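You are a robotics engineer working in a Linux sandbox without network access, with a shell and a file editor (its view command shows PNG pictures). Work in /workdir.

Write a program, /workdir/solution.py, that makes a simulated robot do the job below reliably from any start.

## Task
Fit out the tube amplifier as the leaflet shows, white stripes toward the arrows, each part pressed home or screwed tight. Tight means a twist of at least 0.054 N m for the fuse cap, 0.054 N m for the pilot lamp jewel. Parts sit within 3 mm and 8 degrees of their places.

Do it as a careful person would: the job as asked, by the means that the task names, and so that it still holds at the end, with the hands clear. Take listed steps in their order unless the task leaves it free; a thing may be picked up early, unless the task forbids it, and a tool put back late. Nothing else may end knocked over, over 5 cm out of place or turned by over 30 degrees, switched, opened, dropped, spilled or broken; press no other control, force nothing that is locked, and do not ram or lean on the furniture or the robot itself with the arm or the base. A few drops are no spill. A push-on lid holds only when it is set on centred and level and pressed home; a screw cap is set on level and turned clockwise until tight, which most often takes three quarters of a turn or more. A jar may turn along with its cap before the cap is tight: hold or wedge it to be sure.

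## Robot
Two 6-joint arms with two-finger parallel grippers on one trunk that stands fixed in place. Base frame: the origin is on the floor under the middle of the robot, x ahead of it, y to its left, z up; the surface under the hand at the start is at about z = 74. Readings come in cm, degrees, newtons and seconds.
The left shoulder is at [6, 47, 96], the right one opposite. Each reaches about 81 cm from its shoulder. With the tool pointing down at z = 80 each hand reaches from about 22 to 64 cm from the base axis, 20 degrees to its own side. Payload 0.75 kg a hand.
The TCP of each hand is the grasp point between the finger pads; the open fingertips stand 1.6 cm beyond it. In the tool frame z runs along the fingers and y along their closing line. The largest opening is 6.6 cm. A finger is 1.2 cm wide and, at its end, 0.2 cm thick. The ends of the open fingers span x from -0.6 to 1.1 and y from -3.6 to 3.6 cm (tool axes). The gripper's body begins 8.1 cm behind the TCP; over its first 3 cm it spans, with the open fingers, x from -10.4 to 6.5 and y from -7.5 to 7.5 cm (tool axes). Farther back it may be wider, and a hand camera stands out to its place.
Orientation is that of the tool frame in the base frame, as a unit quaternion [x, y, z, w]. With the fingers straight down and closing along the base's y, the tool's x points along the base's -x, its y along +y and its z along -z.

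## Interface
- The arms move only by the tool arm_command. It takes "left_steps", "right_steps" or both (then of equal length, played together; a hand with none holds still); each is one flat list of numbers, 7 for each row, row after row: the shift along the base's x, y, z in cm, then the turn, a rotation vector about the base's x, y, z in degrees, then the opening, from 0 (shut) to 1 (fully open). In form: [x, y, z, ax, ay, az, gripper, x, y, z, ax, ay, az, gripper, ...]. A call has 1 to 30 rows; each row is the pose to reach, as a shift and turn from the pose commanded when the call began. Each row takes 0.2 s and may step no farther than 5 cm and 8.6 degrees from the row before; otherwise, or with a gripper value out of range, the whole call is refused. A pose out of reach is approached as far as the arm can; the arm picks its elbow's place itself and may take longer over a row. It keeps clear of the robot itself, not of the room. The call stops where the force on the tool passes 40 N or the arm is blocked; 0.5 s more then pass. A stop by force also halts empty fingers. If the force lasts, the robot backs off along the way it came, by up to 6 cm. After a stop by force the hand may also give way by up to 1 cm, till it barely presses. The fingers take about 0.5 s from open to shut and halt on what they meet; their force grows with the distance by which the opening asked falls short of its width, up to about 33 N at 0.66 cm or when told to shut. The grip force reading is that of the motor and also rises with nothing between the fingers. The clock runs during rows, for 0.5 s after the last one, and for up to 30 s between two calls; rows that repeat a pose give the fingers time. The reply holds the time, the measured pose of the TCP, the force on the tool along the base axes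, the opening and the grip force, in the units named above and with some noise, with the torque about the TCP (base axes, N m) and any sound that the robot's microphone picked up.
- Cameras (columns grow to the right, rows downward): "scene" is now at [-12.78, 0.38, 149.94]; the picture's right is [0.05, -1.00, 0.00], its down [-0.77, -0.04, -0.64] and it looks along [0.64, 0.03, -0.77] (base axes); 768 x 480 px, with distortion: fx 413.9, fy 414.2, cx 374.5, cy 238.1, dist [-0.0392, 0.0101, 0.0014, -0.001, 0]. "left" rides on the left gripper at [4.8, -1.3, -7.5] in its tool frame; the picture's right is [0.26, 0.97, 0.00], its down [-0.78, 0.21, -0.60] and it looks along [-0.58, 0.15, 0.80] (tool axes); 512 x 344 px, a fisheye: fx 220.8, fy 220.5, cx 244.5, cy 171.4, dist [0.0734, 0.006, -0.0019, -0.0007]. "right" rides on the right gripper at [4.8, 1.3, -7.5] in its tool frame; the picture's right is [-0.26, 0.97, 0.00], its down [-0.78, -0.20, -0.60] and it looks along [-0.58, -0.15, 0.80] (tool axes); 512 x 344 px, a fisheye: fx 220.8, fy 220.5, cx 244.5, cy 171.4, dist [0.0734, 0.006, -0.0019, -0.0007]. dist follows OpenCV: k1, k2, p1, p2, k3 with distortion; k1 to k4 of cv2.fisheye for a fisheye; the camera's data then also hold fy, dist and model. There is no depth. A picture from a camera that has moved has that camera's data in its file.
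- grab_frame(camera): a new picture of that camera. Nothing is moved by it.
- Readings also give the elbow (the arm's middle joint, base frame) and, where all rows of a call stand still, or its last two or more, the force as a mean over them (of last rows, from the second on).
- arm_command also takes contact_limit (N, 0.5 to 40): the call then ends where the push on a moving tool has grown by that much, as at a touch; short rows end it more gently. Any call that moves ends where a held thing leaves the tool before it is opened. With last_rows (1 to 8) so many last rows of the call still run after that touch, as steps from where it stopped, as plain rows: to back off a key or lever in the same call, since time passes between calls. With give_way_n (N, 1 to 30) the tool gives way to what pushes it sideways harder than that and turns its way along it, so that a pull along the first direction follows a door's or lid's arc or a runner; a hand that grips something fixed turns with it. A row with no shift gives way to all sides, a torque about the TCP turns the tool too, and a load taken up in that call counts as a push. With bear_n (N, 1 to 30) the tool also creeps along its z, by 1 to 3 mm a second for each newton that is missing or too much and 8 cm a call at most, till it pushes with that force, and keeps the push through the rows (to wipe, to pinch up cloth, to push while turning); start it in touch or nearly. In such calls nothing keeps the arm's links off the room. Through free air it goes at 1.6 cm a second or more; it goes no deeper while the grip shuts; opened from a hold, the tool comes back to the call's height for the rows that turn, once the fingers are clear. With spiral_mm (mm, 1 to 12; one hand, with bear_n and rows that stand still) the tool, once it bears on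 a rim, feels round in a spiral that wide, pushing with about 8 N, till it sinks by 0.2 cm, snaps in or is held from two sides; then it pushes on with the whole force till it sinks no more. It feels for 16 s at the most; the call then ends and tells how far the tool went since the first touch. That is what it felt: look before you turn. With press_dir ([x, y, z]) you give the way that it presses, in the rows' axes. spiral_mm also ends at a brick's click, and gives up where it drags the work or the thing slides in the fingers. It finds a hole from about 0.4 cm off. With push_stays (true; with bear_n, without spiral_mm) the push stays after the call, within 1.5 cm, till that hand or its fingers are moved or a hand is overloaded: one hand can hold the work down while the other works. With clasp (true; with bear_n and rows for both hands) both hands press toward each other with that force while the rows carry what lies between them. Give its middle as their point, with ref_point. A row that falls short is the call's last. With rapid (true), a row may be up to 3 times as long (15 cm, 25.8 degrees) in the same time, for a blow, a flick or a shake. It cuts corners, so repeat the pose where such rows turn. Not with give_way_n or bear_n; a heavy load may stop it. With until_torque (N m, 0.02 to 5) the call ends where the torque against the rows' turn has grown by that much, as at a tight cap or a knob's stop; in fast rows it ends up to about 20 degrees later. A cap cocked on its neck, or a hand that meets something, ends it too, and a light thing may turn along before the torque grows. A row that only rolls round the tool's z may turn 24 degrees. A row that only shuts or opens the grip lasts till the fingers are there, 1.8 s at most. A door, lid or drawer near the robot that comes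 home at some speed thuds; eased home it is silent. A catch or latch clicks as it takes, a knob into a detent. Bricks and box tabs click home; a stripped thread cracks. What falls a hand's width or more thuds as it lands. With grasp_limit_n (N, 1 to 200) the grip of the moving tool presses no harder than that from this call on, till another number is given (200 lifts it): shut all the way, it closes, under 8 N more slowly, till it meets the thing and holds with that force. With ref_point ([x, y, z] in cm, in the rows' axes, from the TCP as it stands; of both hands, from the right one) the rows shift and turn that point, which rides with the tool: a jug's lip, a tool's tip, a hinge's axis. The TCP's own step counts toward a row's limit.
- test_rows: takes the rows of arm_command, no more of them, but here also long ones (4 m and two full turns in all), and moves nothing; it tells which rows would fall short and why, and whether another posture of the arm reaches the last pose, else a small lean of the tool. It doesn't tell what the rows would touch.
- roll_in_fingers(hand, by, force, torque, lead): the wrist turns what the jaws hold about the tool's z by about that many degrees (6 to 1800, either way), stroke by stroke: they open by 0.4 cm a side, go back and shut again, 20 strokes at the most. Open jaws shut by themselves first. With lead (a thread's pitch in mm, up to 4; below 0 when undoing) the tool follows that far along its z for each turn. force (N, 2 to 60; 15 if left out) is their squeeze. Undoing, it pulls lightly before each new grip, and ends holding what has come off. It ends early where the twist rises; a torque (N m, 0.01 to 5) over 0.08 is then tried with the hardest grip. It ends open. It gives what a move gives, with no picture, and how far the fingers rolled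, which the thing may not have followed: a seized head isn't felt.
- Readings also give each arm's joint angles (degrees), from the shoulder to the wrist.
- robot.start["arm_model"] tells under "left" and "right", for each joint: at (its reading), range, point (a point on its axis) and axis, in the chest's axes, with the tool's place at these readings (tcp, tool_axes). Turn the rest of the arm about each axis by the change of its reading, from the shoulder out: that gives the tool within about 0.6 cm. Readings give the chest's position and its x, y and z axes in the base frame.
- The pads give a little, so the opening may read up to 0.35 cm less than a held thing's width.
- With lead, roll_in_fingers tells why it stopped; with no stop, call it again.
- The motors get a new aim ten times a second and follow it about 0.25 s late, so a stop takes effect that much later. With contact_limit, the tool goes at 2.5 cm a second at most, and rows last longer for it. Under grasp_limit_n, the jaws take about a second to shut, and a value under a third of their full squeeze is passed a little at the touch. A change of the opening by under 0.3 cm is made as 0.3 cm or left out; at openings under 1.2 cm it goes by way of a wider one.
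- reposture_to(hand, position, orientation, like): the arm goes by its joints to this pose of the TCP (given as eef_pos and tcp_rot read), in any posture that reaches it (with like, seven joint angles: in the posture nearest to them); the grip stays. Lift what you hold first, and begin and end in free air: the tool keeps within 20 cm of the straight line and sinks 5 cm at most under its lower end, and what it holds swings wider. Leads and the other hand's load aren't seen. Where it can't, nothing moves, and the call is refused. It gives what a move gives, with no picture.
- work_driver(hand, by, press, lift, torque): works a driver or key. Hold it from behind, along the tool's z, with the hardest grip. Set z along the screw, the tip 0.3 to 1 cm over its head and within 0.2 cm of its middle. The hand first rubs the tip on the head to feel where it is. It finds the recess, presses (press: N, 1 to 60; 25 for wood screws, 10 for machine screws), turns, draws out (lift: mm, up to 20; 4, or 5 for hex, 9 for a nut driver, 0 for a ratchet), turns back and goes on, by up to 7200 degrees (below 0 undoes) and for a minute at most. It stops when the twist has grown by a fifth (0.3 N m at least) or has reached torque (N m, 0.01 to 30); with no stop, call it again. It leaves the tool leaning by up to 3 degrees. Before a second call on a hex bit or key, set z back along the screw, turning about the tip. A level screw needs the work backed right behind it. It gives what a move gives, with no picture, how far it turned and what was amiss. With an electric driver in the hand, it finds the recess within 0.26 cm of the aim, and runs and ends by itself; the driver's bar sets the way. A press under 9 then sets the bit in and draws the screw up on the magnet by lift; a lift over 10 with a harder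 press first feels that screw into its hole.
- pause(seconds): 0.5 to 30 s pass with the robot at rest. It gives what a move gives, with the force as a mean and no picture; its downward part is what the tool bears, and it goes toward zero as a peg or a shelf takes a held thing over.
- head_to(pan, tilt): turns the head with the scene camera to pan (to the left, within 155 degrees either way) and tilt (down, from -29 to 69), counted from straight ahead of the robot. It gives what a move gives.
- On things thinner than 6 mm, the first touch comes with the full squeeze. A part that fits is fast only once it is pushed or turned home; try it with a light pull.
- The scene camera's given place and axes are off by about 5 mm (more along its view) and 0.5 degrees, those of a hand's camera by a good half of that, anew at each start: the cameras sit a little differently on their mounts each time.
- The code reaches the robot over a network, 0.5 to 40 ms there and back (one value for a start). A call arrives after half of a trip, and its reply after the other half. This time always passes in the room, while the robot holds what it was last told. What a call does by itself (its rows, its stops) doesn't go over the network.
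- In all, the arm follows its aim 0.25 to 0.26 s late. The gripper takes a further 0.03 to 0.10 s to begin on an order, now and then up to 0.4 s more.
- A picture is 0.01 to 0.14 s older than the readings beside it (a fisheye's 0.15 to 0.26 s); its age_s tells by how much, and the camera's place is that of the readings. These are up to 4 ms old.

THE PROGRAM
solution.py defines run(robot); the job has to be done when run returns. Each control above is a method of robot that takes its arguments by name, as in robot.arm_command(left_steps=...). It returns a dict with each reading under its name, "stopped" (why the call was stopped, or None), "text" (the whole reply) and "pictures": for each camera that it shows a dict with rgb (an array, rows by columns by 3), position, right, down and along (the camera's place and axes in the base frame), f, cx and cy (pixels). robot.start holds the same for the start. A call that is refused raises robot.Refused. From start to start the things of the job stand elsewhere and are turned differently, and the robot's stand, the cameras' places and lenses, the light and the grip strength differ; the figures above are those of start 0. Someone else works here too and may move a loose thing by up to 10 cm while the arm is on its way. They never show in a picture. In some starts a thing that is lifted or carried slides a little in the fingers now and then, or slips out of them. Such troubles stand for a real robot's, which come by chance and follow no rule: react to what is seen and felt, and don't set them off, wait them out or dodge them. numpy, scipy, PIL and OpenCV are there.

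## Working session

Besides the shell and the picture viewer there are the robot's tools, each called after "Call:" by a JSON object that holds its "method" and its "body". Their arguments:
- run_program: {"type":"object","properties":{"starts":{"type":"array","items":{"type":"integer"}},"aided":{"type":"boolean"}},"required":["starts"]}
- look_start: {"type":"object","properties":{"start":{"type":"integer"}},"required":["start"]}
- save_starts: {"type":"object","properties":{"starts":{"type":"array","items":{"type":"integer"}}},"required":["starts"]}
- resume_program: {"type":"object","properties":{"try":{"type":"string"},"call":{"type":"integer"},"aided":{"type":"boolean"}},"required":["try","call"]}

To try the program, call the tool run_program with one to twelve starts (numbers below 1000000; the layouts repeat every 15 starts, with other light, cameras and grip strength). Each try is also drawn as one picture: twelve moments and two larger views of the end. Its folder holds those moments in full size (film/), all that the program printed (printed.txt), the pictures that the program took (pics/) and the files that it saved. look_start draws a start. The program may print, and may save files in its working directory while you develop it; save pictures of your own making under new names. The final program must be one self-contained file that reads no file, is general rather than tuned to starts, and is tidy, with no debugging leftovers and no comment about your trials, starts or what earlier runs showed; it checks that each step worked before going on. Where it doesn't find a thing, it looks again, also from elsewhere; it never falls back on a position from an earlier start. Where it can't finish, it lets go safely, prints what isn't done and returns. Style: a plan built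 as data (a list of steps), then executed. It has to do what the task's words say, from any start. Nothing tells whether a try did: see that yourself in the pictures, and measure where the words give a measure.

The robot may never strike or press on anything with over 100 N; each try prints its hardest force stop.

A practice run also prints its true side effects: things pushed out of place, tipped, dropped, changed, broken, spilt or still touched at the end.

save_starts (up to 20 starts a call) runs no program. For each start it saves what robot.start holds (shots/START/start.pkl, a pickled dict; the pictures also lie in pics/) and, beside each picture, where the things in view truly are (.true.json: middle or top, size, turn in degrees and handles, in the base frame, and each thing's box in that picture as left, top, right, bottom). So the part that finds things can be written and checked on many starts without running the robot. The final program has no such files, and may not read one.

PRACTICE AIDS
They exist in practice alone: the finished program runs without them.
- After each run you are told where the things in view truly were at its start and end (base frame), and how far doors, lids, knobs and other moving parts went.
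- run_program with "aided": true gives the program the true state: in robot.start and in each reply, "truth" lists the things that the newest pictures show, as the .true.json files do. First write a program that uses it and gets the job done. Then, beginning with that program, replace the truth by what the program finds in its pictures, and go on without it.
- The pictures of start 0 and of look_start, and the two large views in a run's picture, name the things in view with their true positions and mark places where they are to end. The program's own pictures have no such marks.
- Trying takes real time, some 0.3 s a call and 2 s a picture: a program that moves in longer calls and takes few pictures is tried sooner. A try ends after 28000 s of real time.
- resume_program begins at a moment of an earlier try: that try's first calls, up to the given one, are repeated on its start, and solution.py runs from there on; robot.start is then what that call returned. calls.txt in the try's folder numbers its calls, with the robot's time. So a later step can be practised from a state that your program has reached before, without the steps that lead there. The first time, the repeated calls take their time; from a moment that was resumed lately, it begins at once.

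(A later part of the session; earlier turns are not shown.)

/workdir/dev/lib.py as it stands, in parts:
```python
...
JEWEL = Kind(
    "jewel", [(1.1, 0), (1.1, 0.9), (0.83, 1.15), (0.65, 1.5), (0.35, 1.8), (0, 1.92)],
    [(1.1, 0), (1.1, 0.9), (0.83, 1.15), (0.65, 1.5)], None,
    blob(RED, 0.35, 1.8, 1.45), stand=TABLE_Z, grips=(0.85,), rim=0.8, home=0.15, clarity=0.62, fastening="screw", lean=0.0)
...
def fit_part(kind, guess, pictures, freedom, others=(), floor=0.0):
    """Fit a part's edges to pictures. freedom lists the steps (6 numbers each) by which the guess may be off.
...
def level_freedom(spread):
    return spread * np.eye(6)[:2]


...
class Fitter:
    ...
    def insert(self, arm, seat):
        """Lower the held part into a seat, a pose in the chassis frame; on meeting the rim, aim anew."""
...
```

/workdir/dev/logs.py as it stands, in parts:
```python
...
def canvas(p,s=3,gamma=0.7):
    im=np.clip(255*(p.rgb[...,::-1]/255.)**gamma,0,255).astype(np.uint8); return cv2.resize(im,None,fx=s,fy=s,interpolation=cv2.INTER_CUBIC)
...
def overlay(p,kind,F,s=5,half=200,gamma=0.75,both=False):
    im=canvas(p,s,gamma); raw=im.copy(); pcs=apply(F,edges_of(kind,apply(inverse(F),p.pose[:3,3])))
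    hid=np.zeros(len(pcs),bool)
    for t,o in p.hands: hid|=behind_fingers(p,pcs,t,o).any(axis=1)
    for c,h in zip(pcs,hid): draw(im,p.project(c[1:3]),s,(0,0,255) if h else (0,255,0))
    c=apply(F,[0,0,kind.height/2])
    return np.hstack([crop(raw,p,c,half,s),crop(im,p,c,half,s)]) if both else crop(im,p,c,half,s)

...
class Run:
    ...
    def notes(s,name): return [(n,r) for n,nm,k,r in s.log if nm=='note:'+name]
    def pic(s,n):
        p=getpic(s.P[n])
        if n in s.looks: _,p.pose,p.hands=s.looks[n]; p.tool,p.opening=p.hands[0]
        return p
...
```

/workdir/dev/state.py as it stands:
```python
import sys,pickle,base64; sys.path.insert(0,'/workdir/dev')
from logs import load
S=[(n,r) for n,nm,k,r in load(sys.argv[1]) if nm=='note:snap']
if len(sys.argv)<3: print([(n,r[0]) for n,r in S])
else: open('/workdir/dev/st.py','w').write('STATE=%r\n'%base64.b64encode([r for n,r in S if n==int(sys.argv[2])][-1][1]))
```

```bash
cd /workdir && for s in 45 49 54 55; do python3 dev/state.py 022_start$s; done; grep -n -A14 "===== fuse cap" runs/022_start49/printed.txt | cut -c1-220; grep -n -A14 "===== fuse cap" runs/022_start55/printed.txt | cut -c1-220;  grep -n -A14 "===== jewel" runs/022_start55/printed.txt | cut -c1-220; grep -n -A14 "===== jewel" runs/022_start49/printed.txt | cut -c1-220
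```

```text
[(42, ('fit', 'power tube', (2.8999999999999986, 1.0, 1.57))), (73, ('fasten', 'left')), (80, ('fit', 'power tube', (-2.9000000000000004, 1.0, 1.57))), (102, ('fasten', 'left')), (107, ('fit', 'power tube', (-8.7, 1.0, 1.57))), (128, ('fasten', 'left')), (136, ('fit', 'power tube', (-14.5, 1.0, 1.57))), (158, ('fasten', 'left')), (166, ('fit', 'rectifier', (8.7, 1.0, 1.57))), (205, ('fasten', 'right')), (245, ('fit', 'rectifier', (8.7, 1.0, 1.57))), (277, ('fasten', 'right')), (285, ('fit', 'capacitor', (14.5, 1.0, 1.57))), (316, ('fasten', 'right')), (325, ('fit', 'capacitor', (12.2, -4.4, 1.57))), (349, ('fasten', 'right')), (358, ('fit', 'fuse', (5.8, -4.4, 2.1))), (388, ('fasten', 'right')), (391, ('fit', 'preamp tube', (0.0, -4.4, 1.0))), (445, ('fasten', 'left')), (473, ('fit', 'preamp tube', (0.0, -4.4, 1.0))), (690, ('fasten', 'left')), (717, ('fit', 'preamp tube', (0.0, -4.4, 1.0))), (781, ('fasten', 'left'))]
[(42, ('fit', 'power tube', (2.8999999999999986, 1.0, 1.57))), (76, ('fasten', 'left')), (84, ('fit', 'power tube', (-2.9000000000000004, 1.0, 1.57))), (121, ('fasten', 'left')), (130, ('fit', 'power tube', (-8.7, 1.0, 1.57))), (155, ('fasten', 'left')), (163, ('fit', 'power tube', (-14.5, 1.0, 1.57))), (182, ('fasten', 'left')), (189, ('fit', 'rectifier', (8.7, 1.0, 1.57))), (216, ('fasten', 'right')), (222, ('fit', 'capacitor', (14.5, 1.0, 1.57))), (247, ('fasten', 'right')), (256, ('fit', 'capacitor', (12.2, -4.4, 1.57))), (277, ('fasten', 'right')), (285, ('fit', 'fuse', (5.8, -4.4, 2.1))), (308, ('fasten', 'right')), (311, ('fit', 'preamp tube', (0.0, -4.4, 1.0))), (539, ('fit', 'preamp tube', (0.0, -4.4, 1.0))), (651, ('fasten', 'left')), (679, ('fit', 'preamp tube', (0.0, -4.4, 1.0))), (717, ('fit', 'preamp tube', (-5.8, -4.4, 1.0))), (748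, ('fit', 'preamp tube', (-5.8, -4.4, 1.0))), (779, ('fit', 'preamp tube', (-5.8, -4.4, 1.0))), (810, ('fit', 'preamp tube', (-11.6, -4.4, 1.0))), (841, ('fit', 'preamp tube', (-11.6, -4.4, 1.0))), (872, ('fit', 'preamp tube', (-11.6, -4.4, 1.0))), (903, ('fit', 'fuse cap', (5.8, -4.4, 2.1))), (925, ('fasten', 'right')), (928, ('fit', 'shield', (0.0, -4.4, 1.0))), (939, ('fit', 'shield', (0.0, -4.4, 1.0))), (948, ('fit', 'shield', (0.0, -4.4, 1.0))), (957, ('fit', 'shield', (-5.8, -4.4, 1.0))), (966, ('fit', 'shield', (-5.8, -4.4, 1.0))), (975, ('fit', 'shield', (-5.8, -4.4, 1.0))), (987, ('fit', 'shield', (-11.6, -4.4, 1.0))), (996, ('fit', 'shield', (-11.6, -4.4, 1.0))), (1005, ('fit', 'shield', (-11.6, -4.4, 1.0))), (1014, ('fit', 'jewel', (-15.1, -8.8, 0.8))), (1024, ('fit', 'jewel', (-15.1, -8.8, 0.8))), (1031, ('fit', 'jewel', (-15.1, -8.8, 0.8))), (1041, ('fit', 'knob', (2.5, -8.8, 1.4))), (1065, ('fasten', 'right')), (1075, ('fit', 'knob', (8.5, -8.8, 1.4))), (1098, ('fasten', 'right')), (1103, ('fit', 'knob', (14.5, -8.8, 1.4))), (1127, ('fasten', 'right'))]
[(42, ('fit', 'power tube', (2.8999999999999986, 1.0, 1.57))), (86, ('fit', 'power tube', (2.8999999999999986, 1.0, 1.57)))]
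[(42, ('fit', 'power tube', (2.8999999999999986, 1.0, 1.57))), (76, ('fasten', 'left')), (83, ('fit', 'power tube', (-2.9000000000000004, 1.0, 1.57))), (107, ('fasten', 'left')), (113, ('fit', 'power tube', (-8.7, 1.0, 1.57))), (137, ('fasten', 'left')), (143, ('fit', 'power tube', (-14.5, 1.0, 1.57))), (164, ('fasten', 'left')), (170, ('fit', 'rectifier', (8.7, 1.0, 1.57))), (203, ('fasten', 'right')), (209, ('fit', 'capacitor', (14.5, 1.0, 1.57))), (221, ('fit', 'capacitor', (14.5, 1.0, 1.57))), (232, ('fit', 'capacitor', (14.5, 1.0, 1.57))), (241, ('fit', 'capacitor', (12.2, -4.4, 1.57))), (250, ('fit', 'capacitor', (12.2, -4.4, 1.57))), (259, ('fit', 'capacitor', (12.2, -4.4, 1.57))), (268, ('fit', 'fuse', (5.8, -4.4, 2.1))), (303, ('fasten', 'right')), (306, ('fit', 'preamp tube', (0.0, -4.4, 1.0))), (482, ('fasten', 'left')), (514, ('fit', 'preamp tube', (0.0, -4.4, 1.0))), (552, ('fit', 'preamp tube', (0.0, -4.4, 1.0))), (588, ('fit', 'preamp tube', (-5.8, -4.4, 1.0))), (653, ('fasten', 'left')), (680, ('fit', 'preamp tube', (-5.8, -4.4, 1.0))), (731, ('fit', 'preamp tube', (-5.8, -4.4, 1.0))), (779, ('fit', 'preamp tube', (-11.6, -4.4, 1.0))), (876, ('fasten', 'left')), (882, ('fit', 'fuse cap', (5.8, -4.4, 2.1))), (916, ('fasten', 'right')), (919, ('fit', 'shield', (0.0, -4.4, 1.0))), (930, ('fit', 'shield', (0.0, -4.4, 1.0))), (939, ('fit', 'shield', (0.0, -4.4, 1.0))), (948, ('fit', 'shield', (-5.8, -4.4, 1.0))), (980, ('fasten', 'left')), (988, ('fit', 'shield', (-11.6, -4.4, 1.0))), (1018, ('fasten', 'left')), (1025, ('fit', 'jewel', (-15.1, -8.8, 0.8))), (1136, ('fasten', 'left')), (1139, ('fit', 'knob', (2.5, -8.8, 1.4))), (1164, ('fasten', 'right')), (1172, ('fit', 'knob', (8.5, -8.8, 1.4))), (1194, ('fasten', 'right')), (1201, ('fit', 'knob', (14.5, -8.8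, 1.4))), (1221, ('fasten', 'right'))]
787:[903] ===== fuse cap (5.8, -4.4) 
788-[903] choose right [ 47.16 -26.77  74.  ] cost 0.6 h 1.4 lean 18 head 144 turn -174 
789-[906]  locate 1 True 0.69 [ 47.34 -26.95] 
790-[908]  locate 1 True 0.65 [ 47.39 -26.98] 
791-[908]  locate 2 True 0.61 [ 47.37 -26.96] 
792-[911]  lower h -0.03 off [0.05 0.07] rot [ 0.2 -0.3 -0. ] F [-7.1 -2.9  3.7]
793-[912]  took opening 1.86 of 2.00 pad off [ 0.04  0.11 -0.04]
794-[916]  view None fits 0.77 0.80 moved [0.05 0.   0.  ] marks 30 [-0.03 -0.    0.01] at [ 5.81 -4.35  4.62] yaw -84.5 tilt [0.5 0.3] 
795-[918]  view None fits 0.60 0.66 moved [0.05 0.   0.01] marks 31 [-0.02  0.05  0.04] at [ 5.81 -4.48  3.2 ] yaw -85.0 tilt [0.2 0.4] 
796-[925]  lower h 0.39 off [-0.05  0.05] rot [-0.6  0.  -0.3] F [ 2.   4.1 13.2]
797-[928]  END 
798-[928] ===== shield (0.0, -4.4) 
799-[930] choose left [39.49 23.68 74.  ] cost 0.1 h 4.6 lean 24 head 102 turn -138 
800-[933]  locate 1 False 0.42 [39.49 23.68] TRUE d [ 0.   -0.13  0.  ] yaw -13 tilt 0
801-fuse cap and shields: the shield is not where it was
664:[882] ===== fuse cap (5.8, -4.4) 
665-[884] choose right [ 50.02 -27.21  74.  ] cost 0.5 h 1.4 lean 18 head 138 turn -108 
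666-[887]  locate 1 True 0.73 [ 50.11 -27.25] 
667-[889]  locate 1 True 0.64 [ 50.13 -27.25] 
668-[889]  locate 2 True 0.67 [ 50.12 -27.25] 
669-[891]  lower h -0.03 off [-0.04 -0.04] rot [-0.2  0.3  0.1] F [-10.5  -3.6   4.7]
670-[892]  took opening 1.95 of 2.00 pad off [-0.02 -0.03 -0.03]
671-[895]  view None fits 0.65 0.69 moved [-0.01 -0.   -0.03] marks 29 [-0.06 -0.02  0.01] at [ 5.82 -4.35  5.19] yaw -23.7 tilt [0.3 0.5] 
672-[897]  view None fits 0.57 0.61 moved [-0.02 -0.02 -0.02] marks 27 [-0.06 -0.02 -0.01] at [ 5.81 -4.36  3.33] yaw -23.7 tilt [-0.2  0.3] 
673-[902]  lower h 1.19 off [0.08 0.08] rot [-0.   0.  -0.1] F [-0.9 -1.3 10. ]
674-[904]  view 2.19 fits 0.52 0.54 moved [ 0.02 -0.02 -0.05] marks 26 [-0.07 -0.02  0.02] at [ 5.7  -4.27  2.19] yaw -23.8 tilt [-0.3  0.1] 
675-[916]  lower h 0.32 off [ 0.02 -0.  ] rot [-1.4  0.8 -0.2] F [-16.5 -12.7  11.1]
676-[919]  END 
677-[919] ===== shield (0.0, -4.4) 
678-[921] choose left [45.26 28.48 74.  ] cost 0.6 h 4.6 lean 36 head 114 turn -156 
718:[1025] ===== jewel (-15.1, -8.8) 
719-[1025] choose left [42.03 42.36 74.  ] cost 0.5 h 0.8 lean -12 head -90 turn 252 
720-[1027]  locate 1 True 0.58 [42.17 42.31] 
721-[1029]  locate 1 True 0.50 [42.19 42.3 ] 
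722-[1029]  locate 2 True 0.53 [42.18 42.31] 
723-[1031]  lower h 0.01 off [-0.01 -0.06] rot [-0.3  0.3  0.3] F [-6.9  1.   5. ]
724-[1032]  took opening 2.11 of 2.20 pad off [ 0.2  -0.06  0.  ]
725-[1035]  view None fits 0.52 0.59 moved [-0.02 -0.01  0.12] marks 12 [ 0.02 -0.05  0.02] at [-15.1   -8.56   3.51] yaw -23.3 tilt [-0.4 -0. ] 
726-[1037]  view None fits 0.58 0.69 moved [0. 0. 0.] marks None [0. 0. 0.] at [-14.99  -8.48   2.17] yaw -23.7 tilt [-1.2 -1.8] 
727-[1040]  lower h 1.31 off [ 0.19 -0.15] rot [-0.6 -1.7 -0.4] F [-5.2  5.8  7.7]
728-[1042]  view 1.46 fits 0.58 0.62 moved [-0.02  0.   -0.06] marks None [0. 0. 0.] at [-14.91  -8.66   1.46] yaw -24.1 tilt [-0.9 -1.5] 
729-[1049]  lower h 0.75 off [-0.11 -0.21] rot [-0.  -0.1 -0.2] F [-16.7   8.8  13.5]
730-[1051]  view 0.9 fits 0.68 0.67 moved [-0.06  0.02 -0.09] marks None [0. 0. 0.] at [-14.91  -8.99   0.9 ] yaw -24.0 tilt [0.3 0.4] 
731-[1058]  lower h 1.19 off [ 0.15 -0.05] rot [0.3 0.7 0.5] F [-8.8 10.4 10.2]
732-[1060]  view 1.34 fits 0.51 0.58 moved [-0.09  0.03 -0.18] marks None [0. 0. 0.] at [-14.78  -8.6    1.35] yaw -23.3 tilt [0.1 0.2] 
844:[1014] ===== jewel (-15.1, -8.8) 
845-[1014] choose left [39.58 40.68 74.  ] cost 0.1 h 0.8 lean -6 head -36 turn 204 
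846-[1016]  locate 1 True 0.39 [39.64 40.55] 
847-[1018]  locate 1 False 0.31 [39.64 40.55] 
848-jewel and knobs: the jewel is not between the fingers
849-[1024] survey 19 [49.91 -2.95] [('shield', [34.8, 15.1]), ('shield', [32.5, 26.8]), ('shield', [39.5, 23.7]), ('knob', [41.1, -33.4]), ('knob', [38.9, -25.7]), ('knob', [29.4, -13.7]), ('jewel', [39.6, 40.7])]
850:[1024] ===== jewel (-15.1, -8.8) 
851-[1024] choose left [39.59 40.68 74.  ] cost 0.1 h 0.8 lean -6 head -36 turn 204 
852-[1026]  locate 1 False 0.33 [39.59 40.68] 
853-jewel and knobs: the jewel is not where it was
854-[1031] survey 19 [49.91 -2.95] [('shield', [34.8, 15.1]), ('shield', [32.5, 26.8]), ('shield', [39.5, 23.7]), ('knob', [41.1, -33.4]), ('knob', [38.9, -25.7]), ('knob', [29.4, -13.7]), ('jewel', [39.6, 40.7])]
855:[1031] ===== jewel (-15.1, -8.8) 
856-[1031] choose left [39.58 40.67 74.  ] cost 0.1 h 0.8 lean -6 head -36 turn 204 
857-[1033]  locate 1 True 0.45 [39.62 40.57] 
858-[1035]  locate 1 False 0.32 [39.62 40.57] 
859-jewel and knobs: the jewel is not between the fingers
860-[1041] survey 19 [49.91 -2.95] [('shield', [34.8, 15.1]), ('shield', [32.5, 26.8]), ('shield', [39.5, 23.7]), ('knob', [41.1, -33.4]), ('knob', [38.9, -25.7]), ('knob', [29.4, -13.7]), ('jewel', [39.6, 40.7])]
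861-[1041] ===== knob (2.5, -8.8) 
862-[1041] choose right [ 29.41 -13.75  74.  ] cost 0.0 h 1.4 lean 18 head -96 turn 132 
863-[1044]  locate 1 True 0.82 [ 29.39 -13.67] TRUE d [ 0.04 -0.1   0.  ] yaw 24 tilt 0
864-[1046]  locate 1 True 0.75 [ 29.4  -13.67] TRUE d [ 0.04 -0.11  0.  ] yaw 24 tilt 0
865-[1046]  locate 2 True 0.78 [ 29.39 -13.67] TRUE d [ 0.04 -0.1   0.  ] yaw 24 tilt 0
866-[1049]  lower h -0.05 off [ 0.08 -0.02] rot [-0.  -0.1 -0.2] F [-4.8 -7.2  3.5]
867-[1050]  took opening 2.21 of 2.26 pad off [ 0.08 -0.03 -0.05]
868-[1054]  view None fits 0.61 0.61 moved [-0.01  0.02  0.  ] marks 29 [-0.02  0.01  0.01] at [ 2.59 -8.8   3.89] yaw -138.9 tilt [-0.1  0.3] TRUE d [ 0.05 -0.14  0.01] yaw 156 tilt 0
869-[1056]  view None fits 0.59 0.59 moved [-0.01  0.02 -0.01] marks 25 [-0.06 -0.   -0.01] at [ 2.51 -8.78  2.64] yaw -138.9 tilt [0.2 0.3] TRUE d [ 0.04 -0.16 -0.04] yaw 156 tilt 0
```

```bash
cd /workdir && ls runs/022_start55; ls runs/022_start55/* | head -30; cat dev/e14.py dev/e12.py; tail -5 runs/022_start55/calls.txt | cut -c1-200
```

```text
calls.txt
film
film.png
log.pkl
pics
printed.txt
solution.py
runs/022_start55/calls.txt
runs/022_start55/film.png
runs/022_start55/log.pkl
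runs/022_start55/printed.txt
runs/022_start55/solution.py

runs/022_start55/film:
00_0s.png
01_74s.png
02_169s.png
03_336s.png
04_494s.png
05_677s.png
06_949s.png
07_1227s.png
08_1573s.png
09_1712s.png
10_1920s.png
11_2131s.png

runs/022_start55/pics:
000_left.json
000_left.png
000_right.json
000_right.png
000_scene.json
000_scene.png
004_scene.json
004_scene.png
008_left.json
TH={'power':[(66,39),(64.2,32.8),(62.4,26.7),(60.3,40.7)],'rect':[(59.6,-35.6)],'cap':[(58.8,-28.9),(60.3,-41.8)],'pre':[(58.5,34.5),(56.7,28.4),(51.3,30)],
 'shield':[(39.7,23.9),(34.6,15.3),(32.2,26.9)],'knob':[(29.2,-13.6),(38.7,-25.6),(41.5,-33)],'fcap':[(47.15,-27)],'jewel':[(39.6,40.5)],'fuse':[(53.6,-32.9)]}
SZ={'power':(1.7,85.7),'rect':(2.2,87.2),'cap':(1.8,83.7),'pre':(1.1,81.1),'shield':(1.4,80.3),'knob':(1.6,76.1),'fcap':(1,76.4),'jewel':(1,76),'fuse':(.3,77.6)}
def views(arms,C):
    posts=[(*p,*SZ[k]) for k in TH for p in TH[k]]
    room=Room(posts,[(C,(18.5,12),81.8),(C@pose([0,8.5,0]),(18,3),86.4),(pose([57,33,0]),(10,11),76.2),(pose([56,-35,0]),(6,10),76.2),(pose([55,-67,0]),(18,20),86),(pose([80,0,0]),(8,40),105)])
    out=[]
    for k,i,zc in (('pre',2,78),('power',3,80),('jewel',0,75),('shield',0,77),('rect',0,81),('cap',0,80),('fuse',0,77),('fcap',0,75),('knob',1,75)):
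        xy=np.array(TH[k][i]); a=arms['left' if xy[1]>0 else 'right']; d=xy-SHOULDERS[a.side][:2]; w=np.arctan2(d[1],d[0])
        for elev in (8,25,50):
            best=None
            for hd in rad(np.arange(-60,61,10)):
              for e in (0,5,10,15):
                for dist in (10.5,12,14,16):
                  for ex in (0,10):
                    el=rad(elev+e); lean=rad(57-elev-e-ex)
                    T=tool_pose([0,0,0],w+hd,lean); cam=np.r_[xy,zc]-dist*np.array([np.cos(w+hd)*np.cos(el),np.sin(w+hd)*np.cos(el),-np.sin(el)])
                    T[:3,3]=cam-T[:3,:3]@[4.8,0,-7.5]; q=a.joints_for(T); c=e+dist*1.5+abs(hd)*4+ex*.1
                    if q is None or q[4]<rad(18) or abs(q[3])>rad(75) or (best and c>best[0]): continue
                    if min(room.gaps(apply(raised(T,h),hand_points(6.6))).min() for h in (0,2,4,7))>1.3 and a.joints_for(raised(T,97-T[2,3])) is not None: best=(c,T,elev+e,dist,np.degrees(hd))
            if best: out.append((k,a,best[1])); print(k,best[2:])
    return out
def run(robot):
    arms,C,_=restore(robot); last=None
    for k,a,T in views(arms,C):
        if last is not None and last is not a: last.line_to(tool_pose([25,last.sign*50,105],0))
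        last=a; a.swing_to(a.joints_for(raised(T,97-T[2,3]))); a.line_to(T,pace=2,rest=2); a.look(); robot.note('view',k); a.line_to(raised(T,97-T[2,3]))
def run(robot):
    arms,C,_=restore(robot); L=arms['left']; R=arms['right']
    for a,xy,zt,spot,zc,depth,hd in ((R,[47.15,-27.02],76.1,FUSE_HOLDER,83.0,2.6,35),(L,[39.6,40.5],75.9,LAMP,81.0,1.5,-30)):
        o=[0.1,0,0]; G=tool_pose([*xy,zt],rad(hd*.5))@pose(-np.array(o)); pt=np.array([0.1,0,zt-74])
        a.line_to(raised(G,14),grip=4.0); a.line_to(raised(G,4)); a.look()
        a.line_to(raised(G,1.2),pace=.7); a.settle(raised(G,1),pt); a.lower(G,pt,0,0.5); a.settle(G,pt,height=.12); a.look()
        a.set_grip(0); a.set_grip(0); show(a,G,pt,' closed')
        held=inverse(a.tool)@pose([*xy,74]); pt=held[:3,3]
        a.line_to(raised(a.tool,3),pace=0.7); a.look(); a.line_to(raised(G,20))
        s=apply(C,spot); T=tool_pose([s[0],s[1],zc+pt[2]],rad(hd))@pose([-pt[0],-pt[1],0])
        a.line_to(raised(T,9),raised(T,2.5)); a.line_to(raised(T,1.3),pace=.5,rest=2); a.settle(raised(T,1.0),pt); a.look()
        T=raised(T,-depth); h=a.lower(T,pt,0); a.look(); show(a,T,pt,'  lowered'); print(apply(a.tool,pt))
        hs=a.press(T,pt,10); print(np.array(hs)); a.look(); save_state(robot,arms,C,T=T,pt=pt)
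        for k in range(2):
            rep=robot.roll_in_fingers(hand=a.side,by=540,force=15,torque=0.08,lead=1.0); a.take(rep); print(rep['text']); print(apply(a.tool,pt)); a.look()
        a.aim=a.joints.copy(); a.grip=4; a.set_grip(4); a.line_to(raised(a.tool,4),pace=1); a.look(); a.line_to(raised(a.tool,8)); a.line_to(tool_pose([28,a.sign*36,104],0))
1226 2120.2 s arm_command
1227 2122.3 s arm_command
1228 2122.3 s grab_frame
1229 2128.8 s arm_command
1230 2131.2 s arm_command
```

```bash
cd /workdir && sed -n 730,765p runs/022_start55/printed.txt | cut -c1-220; python3 - <<'E'
import sys; sys.path.insert(0,'dev')
from logs import *
R=Run('022_start55')
ns=[n for n in R.P if not isinstance(n,tuple) and (882<n<920 or 1025<n<1140)]
print(ns)
ims=[]
for n in [889,895,897,904,919,1029,1035,1037,1042,1051,1139]:
    if n in R.P:
        p=R.pic(n); im=canvas(p,2,0.7)[100:688,150:850]; cv2.putText(im,str(n),(10,30),0,1,(0,255,255),2); ims.append(im)
while len(ims)%4: ims.append(0*ims[0])
cv2.imwrite('v/a.png',cv2.resize(np.vstack([np.hstack(ims[i:i+4]) for i in range(0,len(ims),4)]),None,fx=.7,fy=.7,interpolation=cv2.INTER_AREA))
E
```

```text
[1051]  view 0.9 fits 0.68 0.67 moved [-0.06  0.02 -0.09] marks None [0. 0. 0.] at [-14.91  -8.99   0.9 ] yaw -24.0 tilt [0.3 0.4] 
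[1058]  lower h 1.19 off [ 0.15 -0.05] rot [0.3 0.7 0.5] F [-8.8 10.4 10.2]
[1060]  view 1.34 fits 0.51 0.58 moved [-0.09  0.03 -0.18] marks None [0. 0. 0.] at [-14.78  -8.6    1.35] yaw -23.3 tilt [0.1 0.2] 
[1071]  lower h 1.12 off [ 0.09 -0.06] rot [-0.8 -0.1 -0.1] F [ 13.9 -12.4   0.2]
[1073]  view 1.27 fits 0.55 0.58 moved [-0.1   0.02 -0.19] marks None [0. 0. 0.] at [-15.16  -8.67   1.27] yaw -23.8 tilt [-0.7 -0.2] 
[1078]  lower h 1.08 off [ 0.13 -0.11] rot [-0.5  0.5 -0.2] F [-5.9  3.1  7.2]
[1080]  view 1.23 fits 0.46 0.61 moved [0. 0. 0.] marks None [0. 0. 0.] at [-14.99  -8.55   1.39] yaw -23.7 tilt [-0.7 -0.1] 
[1086]  lower h 0.66 off [-0.03 -0.18] rot [1.1 1.  0.4] F [-9.7  6.3  8.5]
[1088]  view 0.81 fits 0.62 0.64 moved [-0.02  0.01 -0.06] marks None [0. 0. 0.] at [-14.95  -8.97   0.81] yaw -23.4 tilt [1.1 0.8] 
[1095]  lower h 0.70 off [ 0.05 -0.01] rot [1.6 1.6 0.3] F [-7.6  6.3 14. ]
[1097]  view 0.85 fits 0.37 0.52 moved [0. 0. 0.] marks None [0. 0. 0.] at [-14.79  -8.67   0.94] yaw -23.4 tilt [3.9 5.7] 
[1108]  lower h 0.93 off [ 0.14 -0.04] rot [-1.1 -0.2 -0. ] F [ 12.1 -11.5   0.9]
[1110]  view 1.08 fits 0.45 0.58 moved [0. 0. 0.] marks None [0. 0. 0.] at [-15.29  -8.69   1.07] yaw -23.7 tilt [1.8 6.4] 
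[1117]  lower h 0.93 off [ 0.04 -0.12] rot [-1.6 -1.3 -0.6] F [ 11.4 -10.9  -1.1]
[1119]  view 1.08 fits 0.62 0.61 moved [-0.01 -0.    0.04] marks 11 [-0.03 -0.07  0.07] at [-14.86  -8.61   1.08] yaw -24.4 tilt [-1.8 -0.9] 
[1125]  lower h 0.84 off [ 0.14 -0.02] rot [-0.4  0.6  0.1] F [-5.4  4.   7.2]
[1127]  view 0.99 fits 0.54 0.55 moved [-0.02  0.   -0.17] marks 12 [-0.02 -0.15  0.08] at [-15.14  -8.67   0.99] yaw -24.0 tilt [-0.4  0.4] 
[1136]  lower h 0.13 off [-0.06  0.09] rot [1.  1.1 0.3] F [-11.    9.8  10.2]
[1139]  END 
[1139] ===== knob (2.5, -8.8) 
[1141] choose right [ 46.3  -34.95  74.  ] cost 0.0 h 1.4 lean 18 head 156 turn -108 
[1144]  locate 1 True 0.61 [ 46.29 -34.85] TRUE d [-0.   -0.38  0.  ] yaw -27 tilt 0
[1146]  locate 1 True 0.57 [ 46.25 -34.84] TRUE d [ 0.01 -0.35  0.  ] yaw -27 tilt 0
[1146]  locate 2 True 0.58 [ 46.27 -34.85] TRUE d [ 0.   -0.36  0.  ] yaw -27 tilt 0
[1148]  lower h -0.05 off [-0.03  0.  ] rot [ 0.  -0.   0.2] F [-4.2  0.1  3.5]
[1149]  took opening 2.29 of 2.26 pad off [-0.03 -0.01 -0.07]
[1152]  view None fits 0.65 0.65 moved [ 0.02 -0.01 -0.04] marks 26 [-0.04 -0.03 -0.01] at [ 2.6  -8.69  4.3 ] yaw -23.9 tilt [ 0.4 -0. ] TRUE d [-0.02 -0.22 -0.  ] yaw -135 tilt 1
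[1154]  view None fits 0.63 0.64 moved [ 0.03 -0.01 -0.07] marks 22 [-0.06 -0.01 -0.03] at [ 2.5  -8.71  2.51] yaw -23.7 tilt [-0.3  0.1] TRUE d [-0.03 -0.3  -0.01] yaw -135 tilt 0
[1164]  lower h 0.10 off [0.04 0.02] rot [-0.7  0.4 -0.1] F [-2.2 -4.1 10.1]
   [1168] heard: snap
[1169]  pressed [ 2.53 -8.86  0.18] yaw -23.8 tilt [-0.8  0.5] ['snap']
[1172]  END TRUE d [-0.03 -0.21  0.  ] yaw -135 tilt 0
[1172] ===== knob (8.5, -8.8) 
[1172] choose right [ 32.37 -21.56  74.  ] cost 0.0 h 1.4 lean 18 head -180 turn 222 
[1174]  locate 1 True 0.61 [ 32.35 -21.39] TRUE d [ 0.01 -0.29  0.  ] yaw 11 tilt 0
[1176]  locate 1 True 0.66 [ 32.35 -21.41] TRUE d [-0.01 -0.29  0.  ] yaw 11 tilt 0
[887, 889, 895, 897, 904, 919, 1027, 1029, 1035, 1037, 1042, 1051, 1060, 1073, 1080, 1088, 1097, 1110, 1119, 1127, 1139]
```

View /workdir/v/a.png

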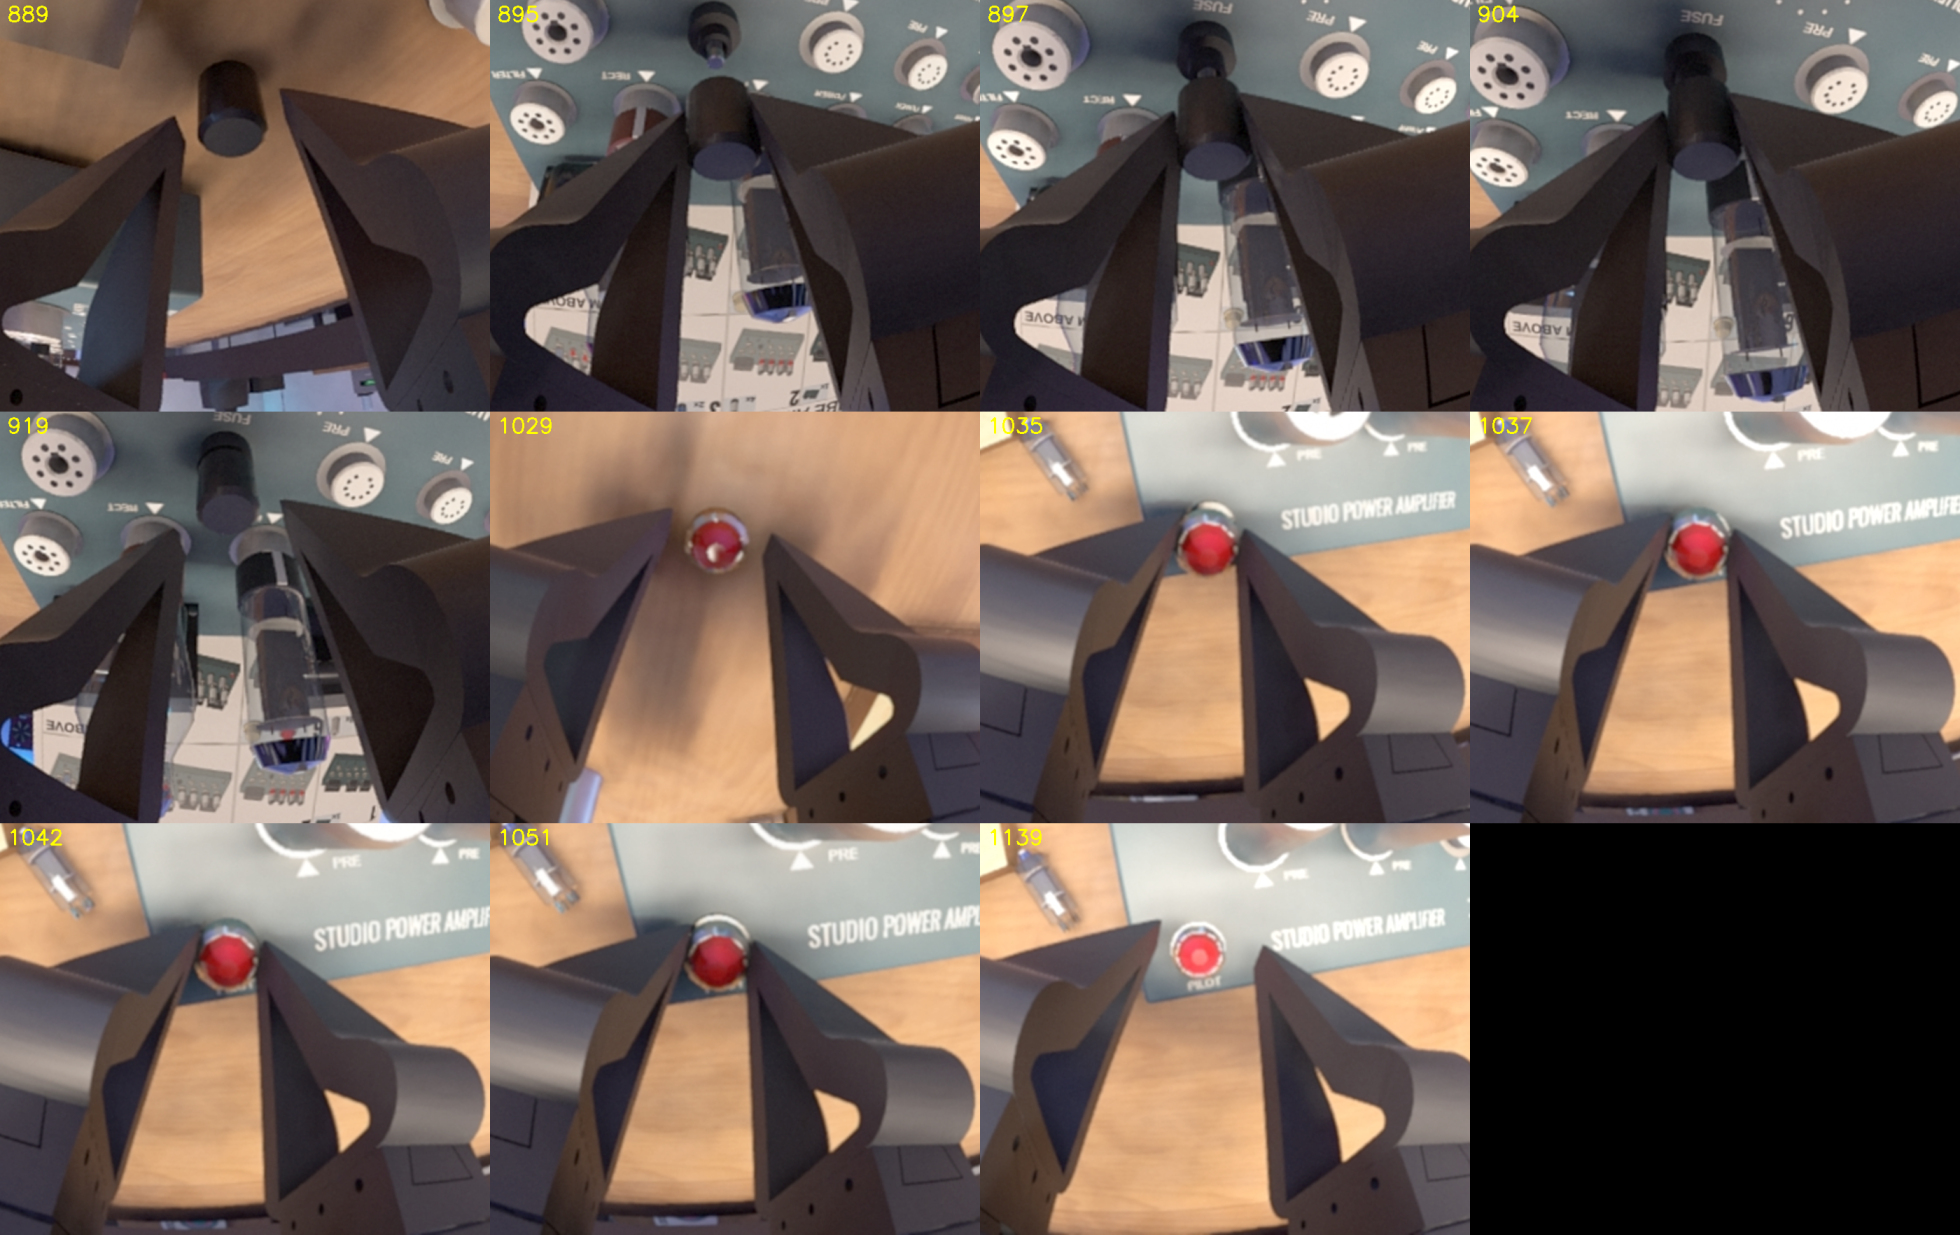

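```bash
cd /workdir && python3 - <<'E'
import sys; sys.path.insert(0,'dev')
from logs import *
ims=[]
for run,lo,hi in (('022_start55',1025,1140),('022_start49',1014,1040)):
    R=Run(run)
    L=[(n,r[1]) for n,r in R.notes('locate') if lo<n<hi and r[0]=='jewel']+[(n,r[1]) for n,r in R.notes('view') if lo<n<hi and r[0]=='jewel'][:4]
    seen=set()
    for n,F in L:
        if n in seen: continue
        seen.add(n); p=R.pic(n); F2,fit,_=fit_part(JEWEL,F,[p],level_freedom(.3)) if F[2,3]<75 else (F,0,0)
        im=overlay(p,JEWEL,F2,s=7,half=190,both=True); cv2.putText(im,'%d %.2f'%(n,fit),(10,30),0,1,(0,255,255),2); ims.append(im)
ims=ims[:12]
while len(ims)%3: ims.append(0*ims[0])
cv2.imwrite('v/a.png',cv2.resize(np.vstack([np.hstack(ims[i:i+3]) for i in range(0,len(ims),3)]),None,fx=.85,fy=.85,interpolation=cv2.INTER_AREA))
E
```

```text
(no output)
```

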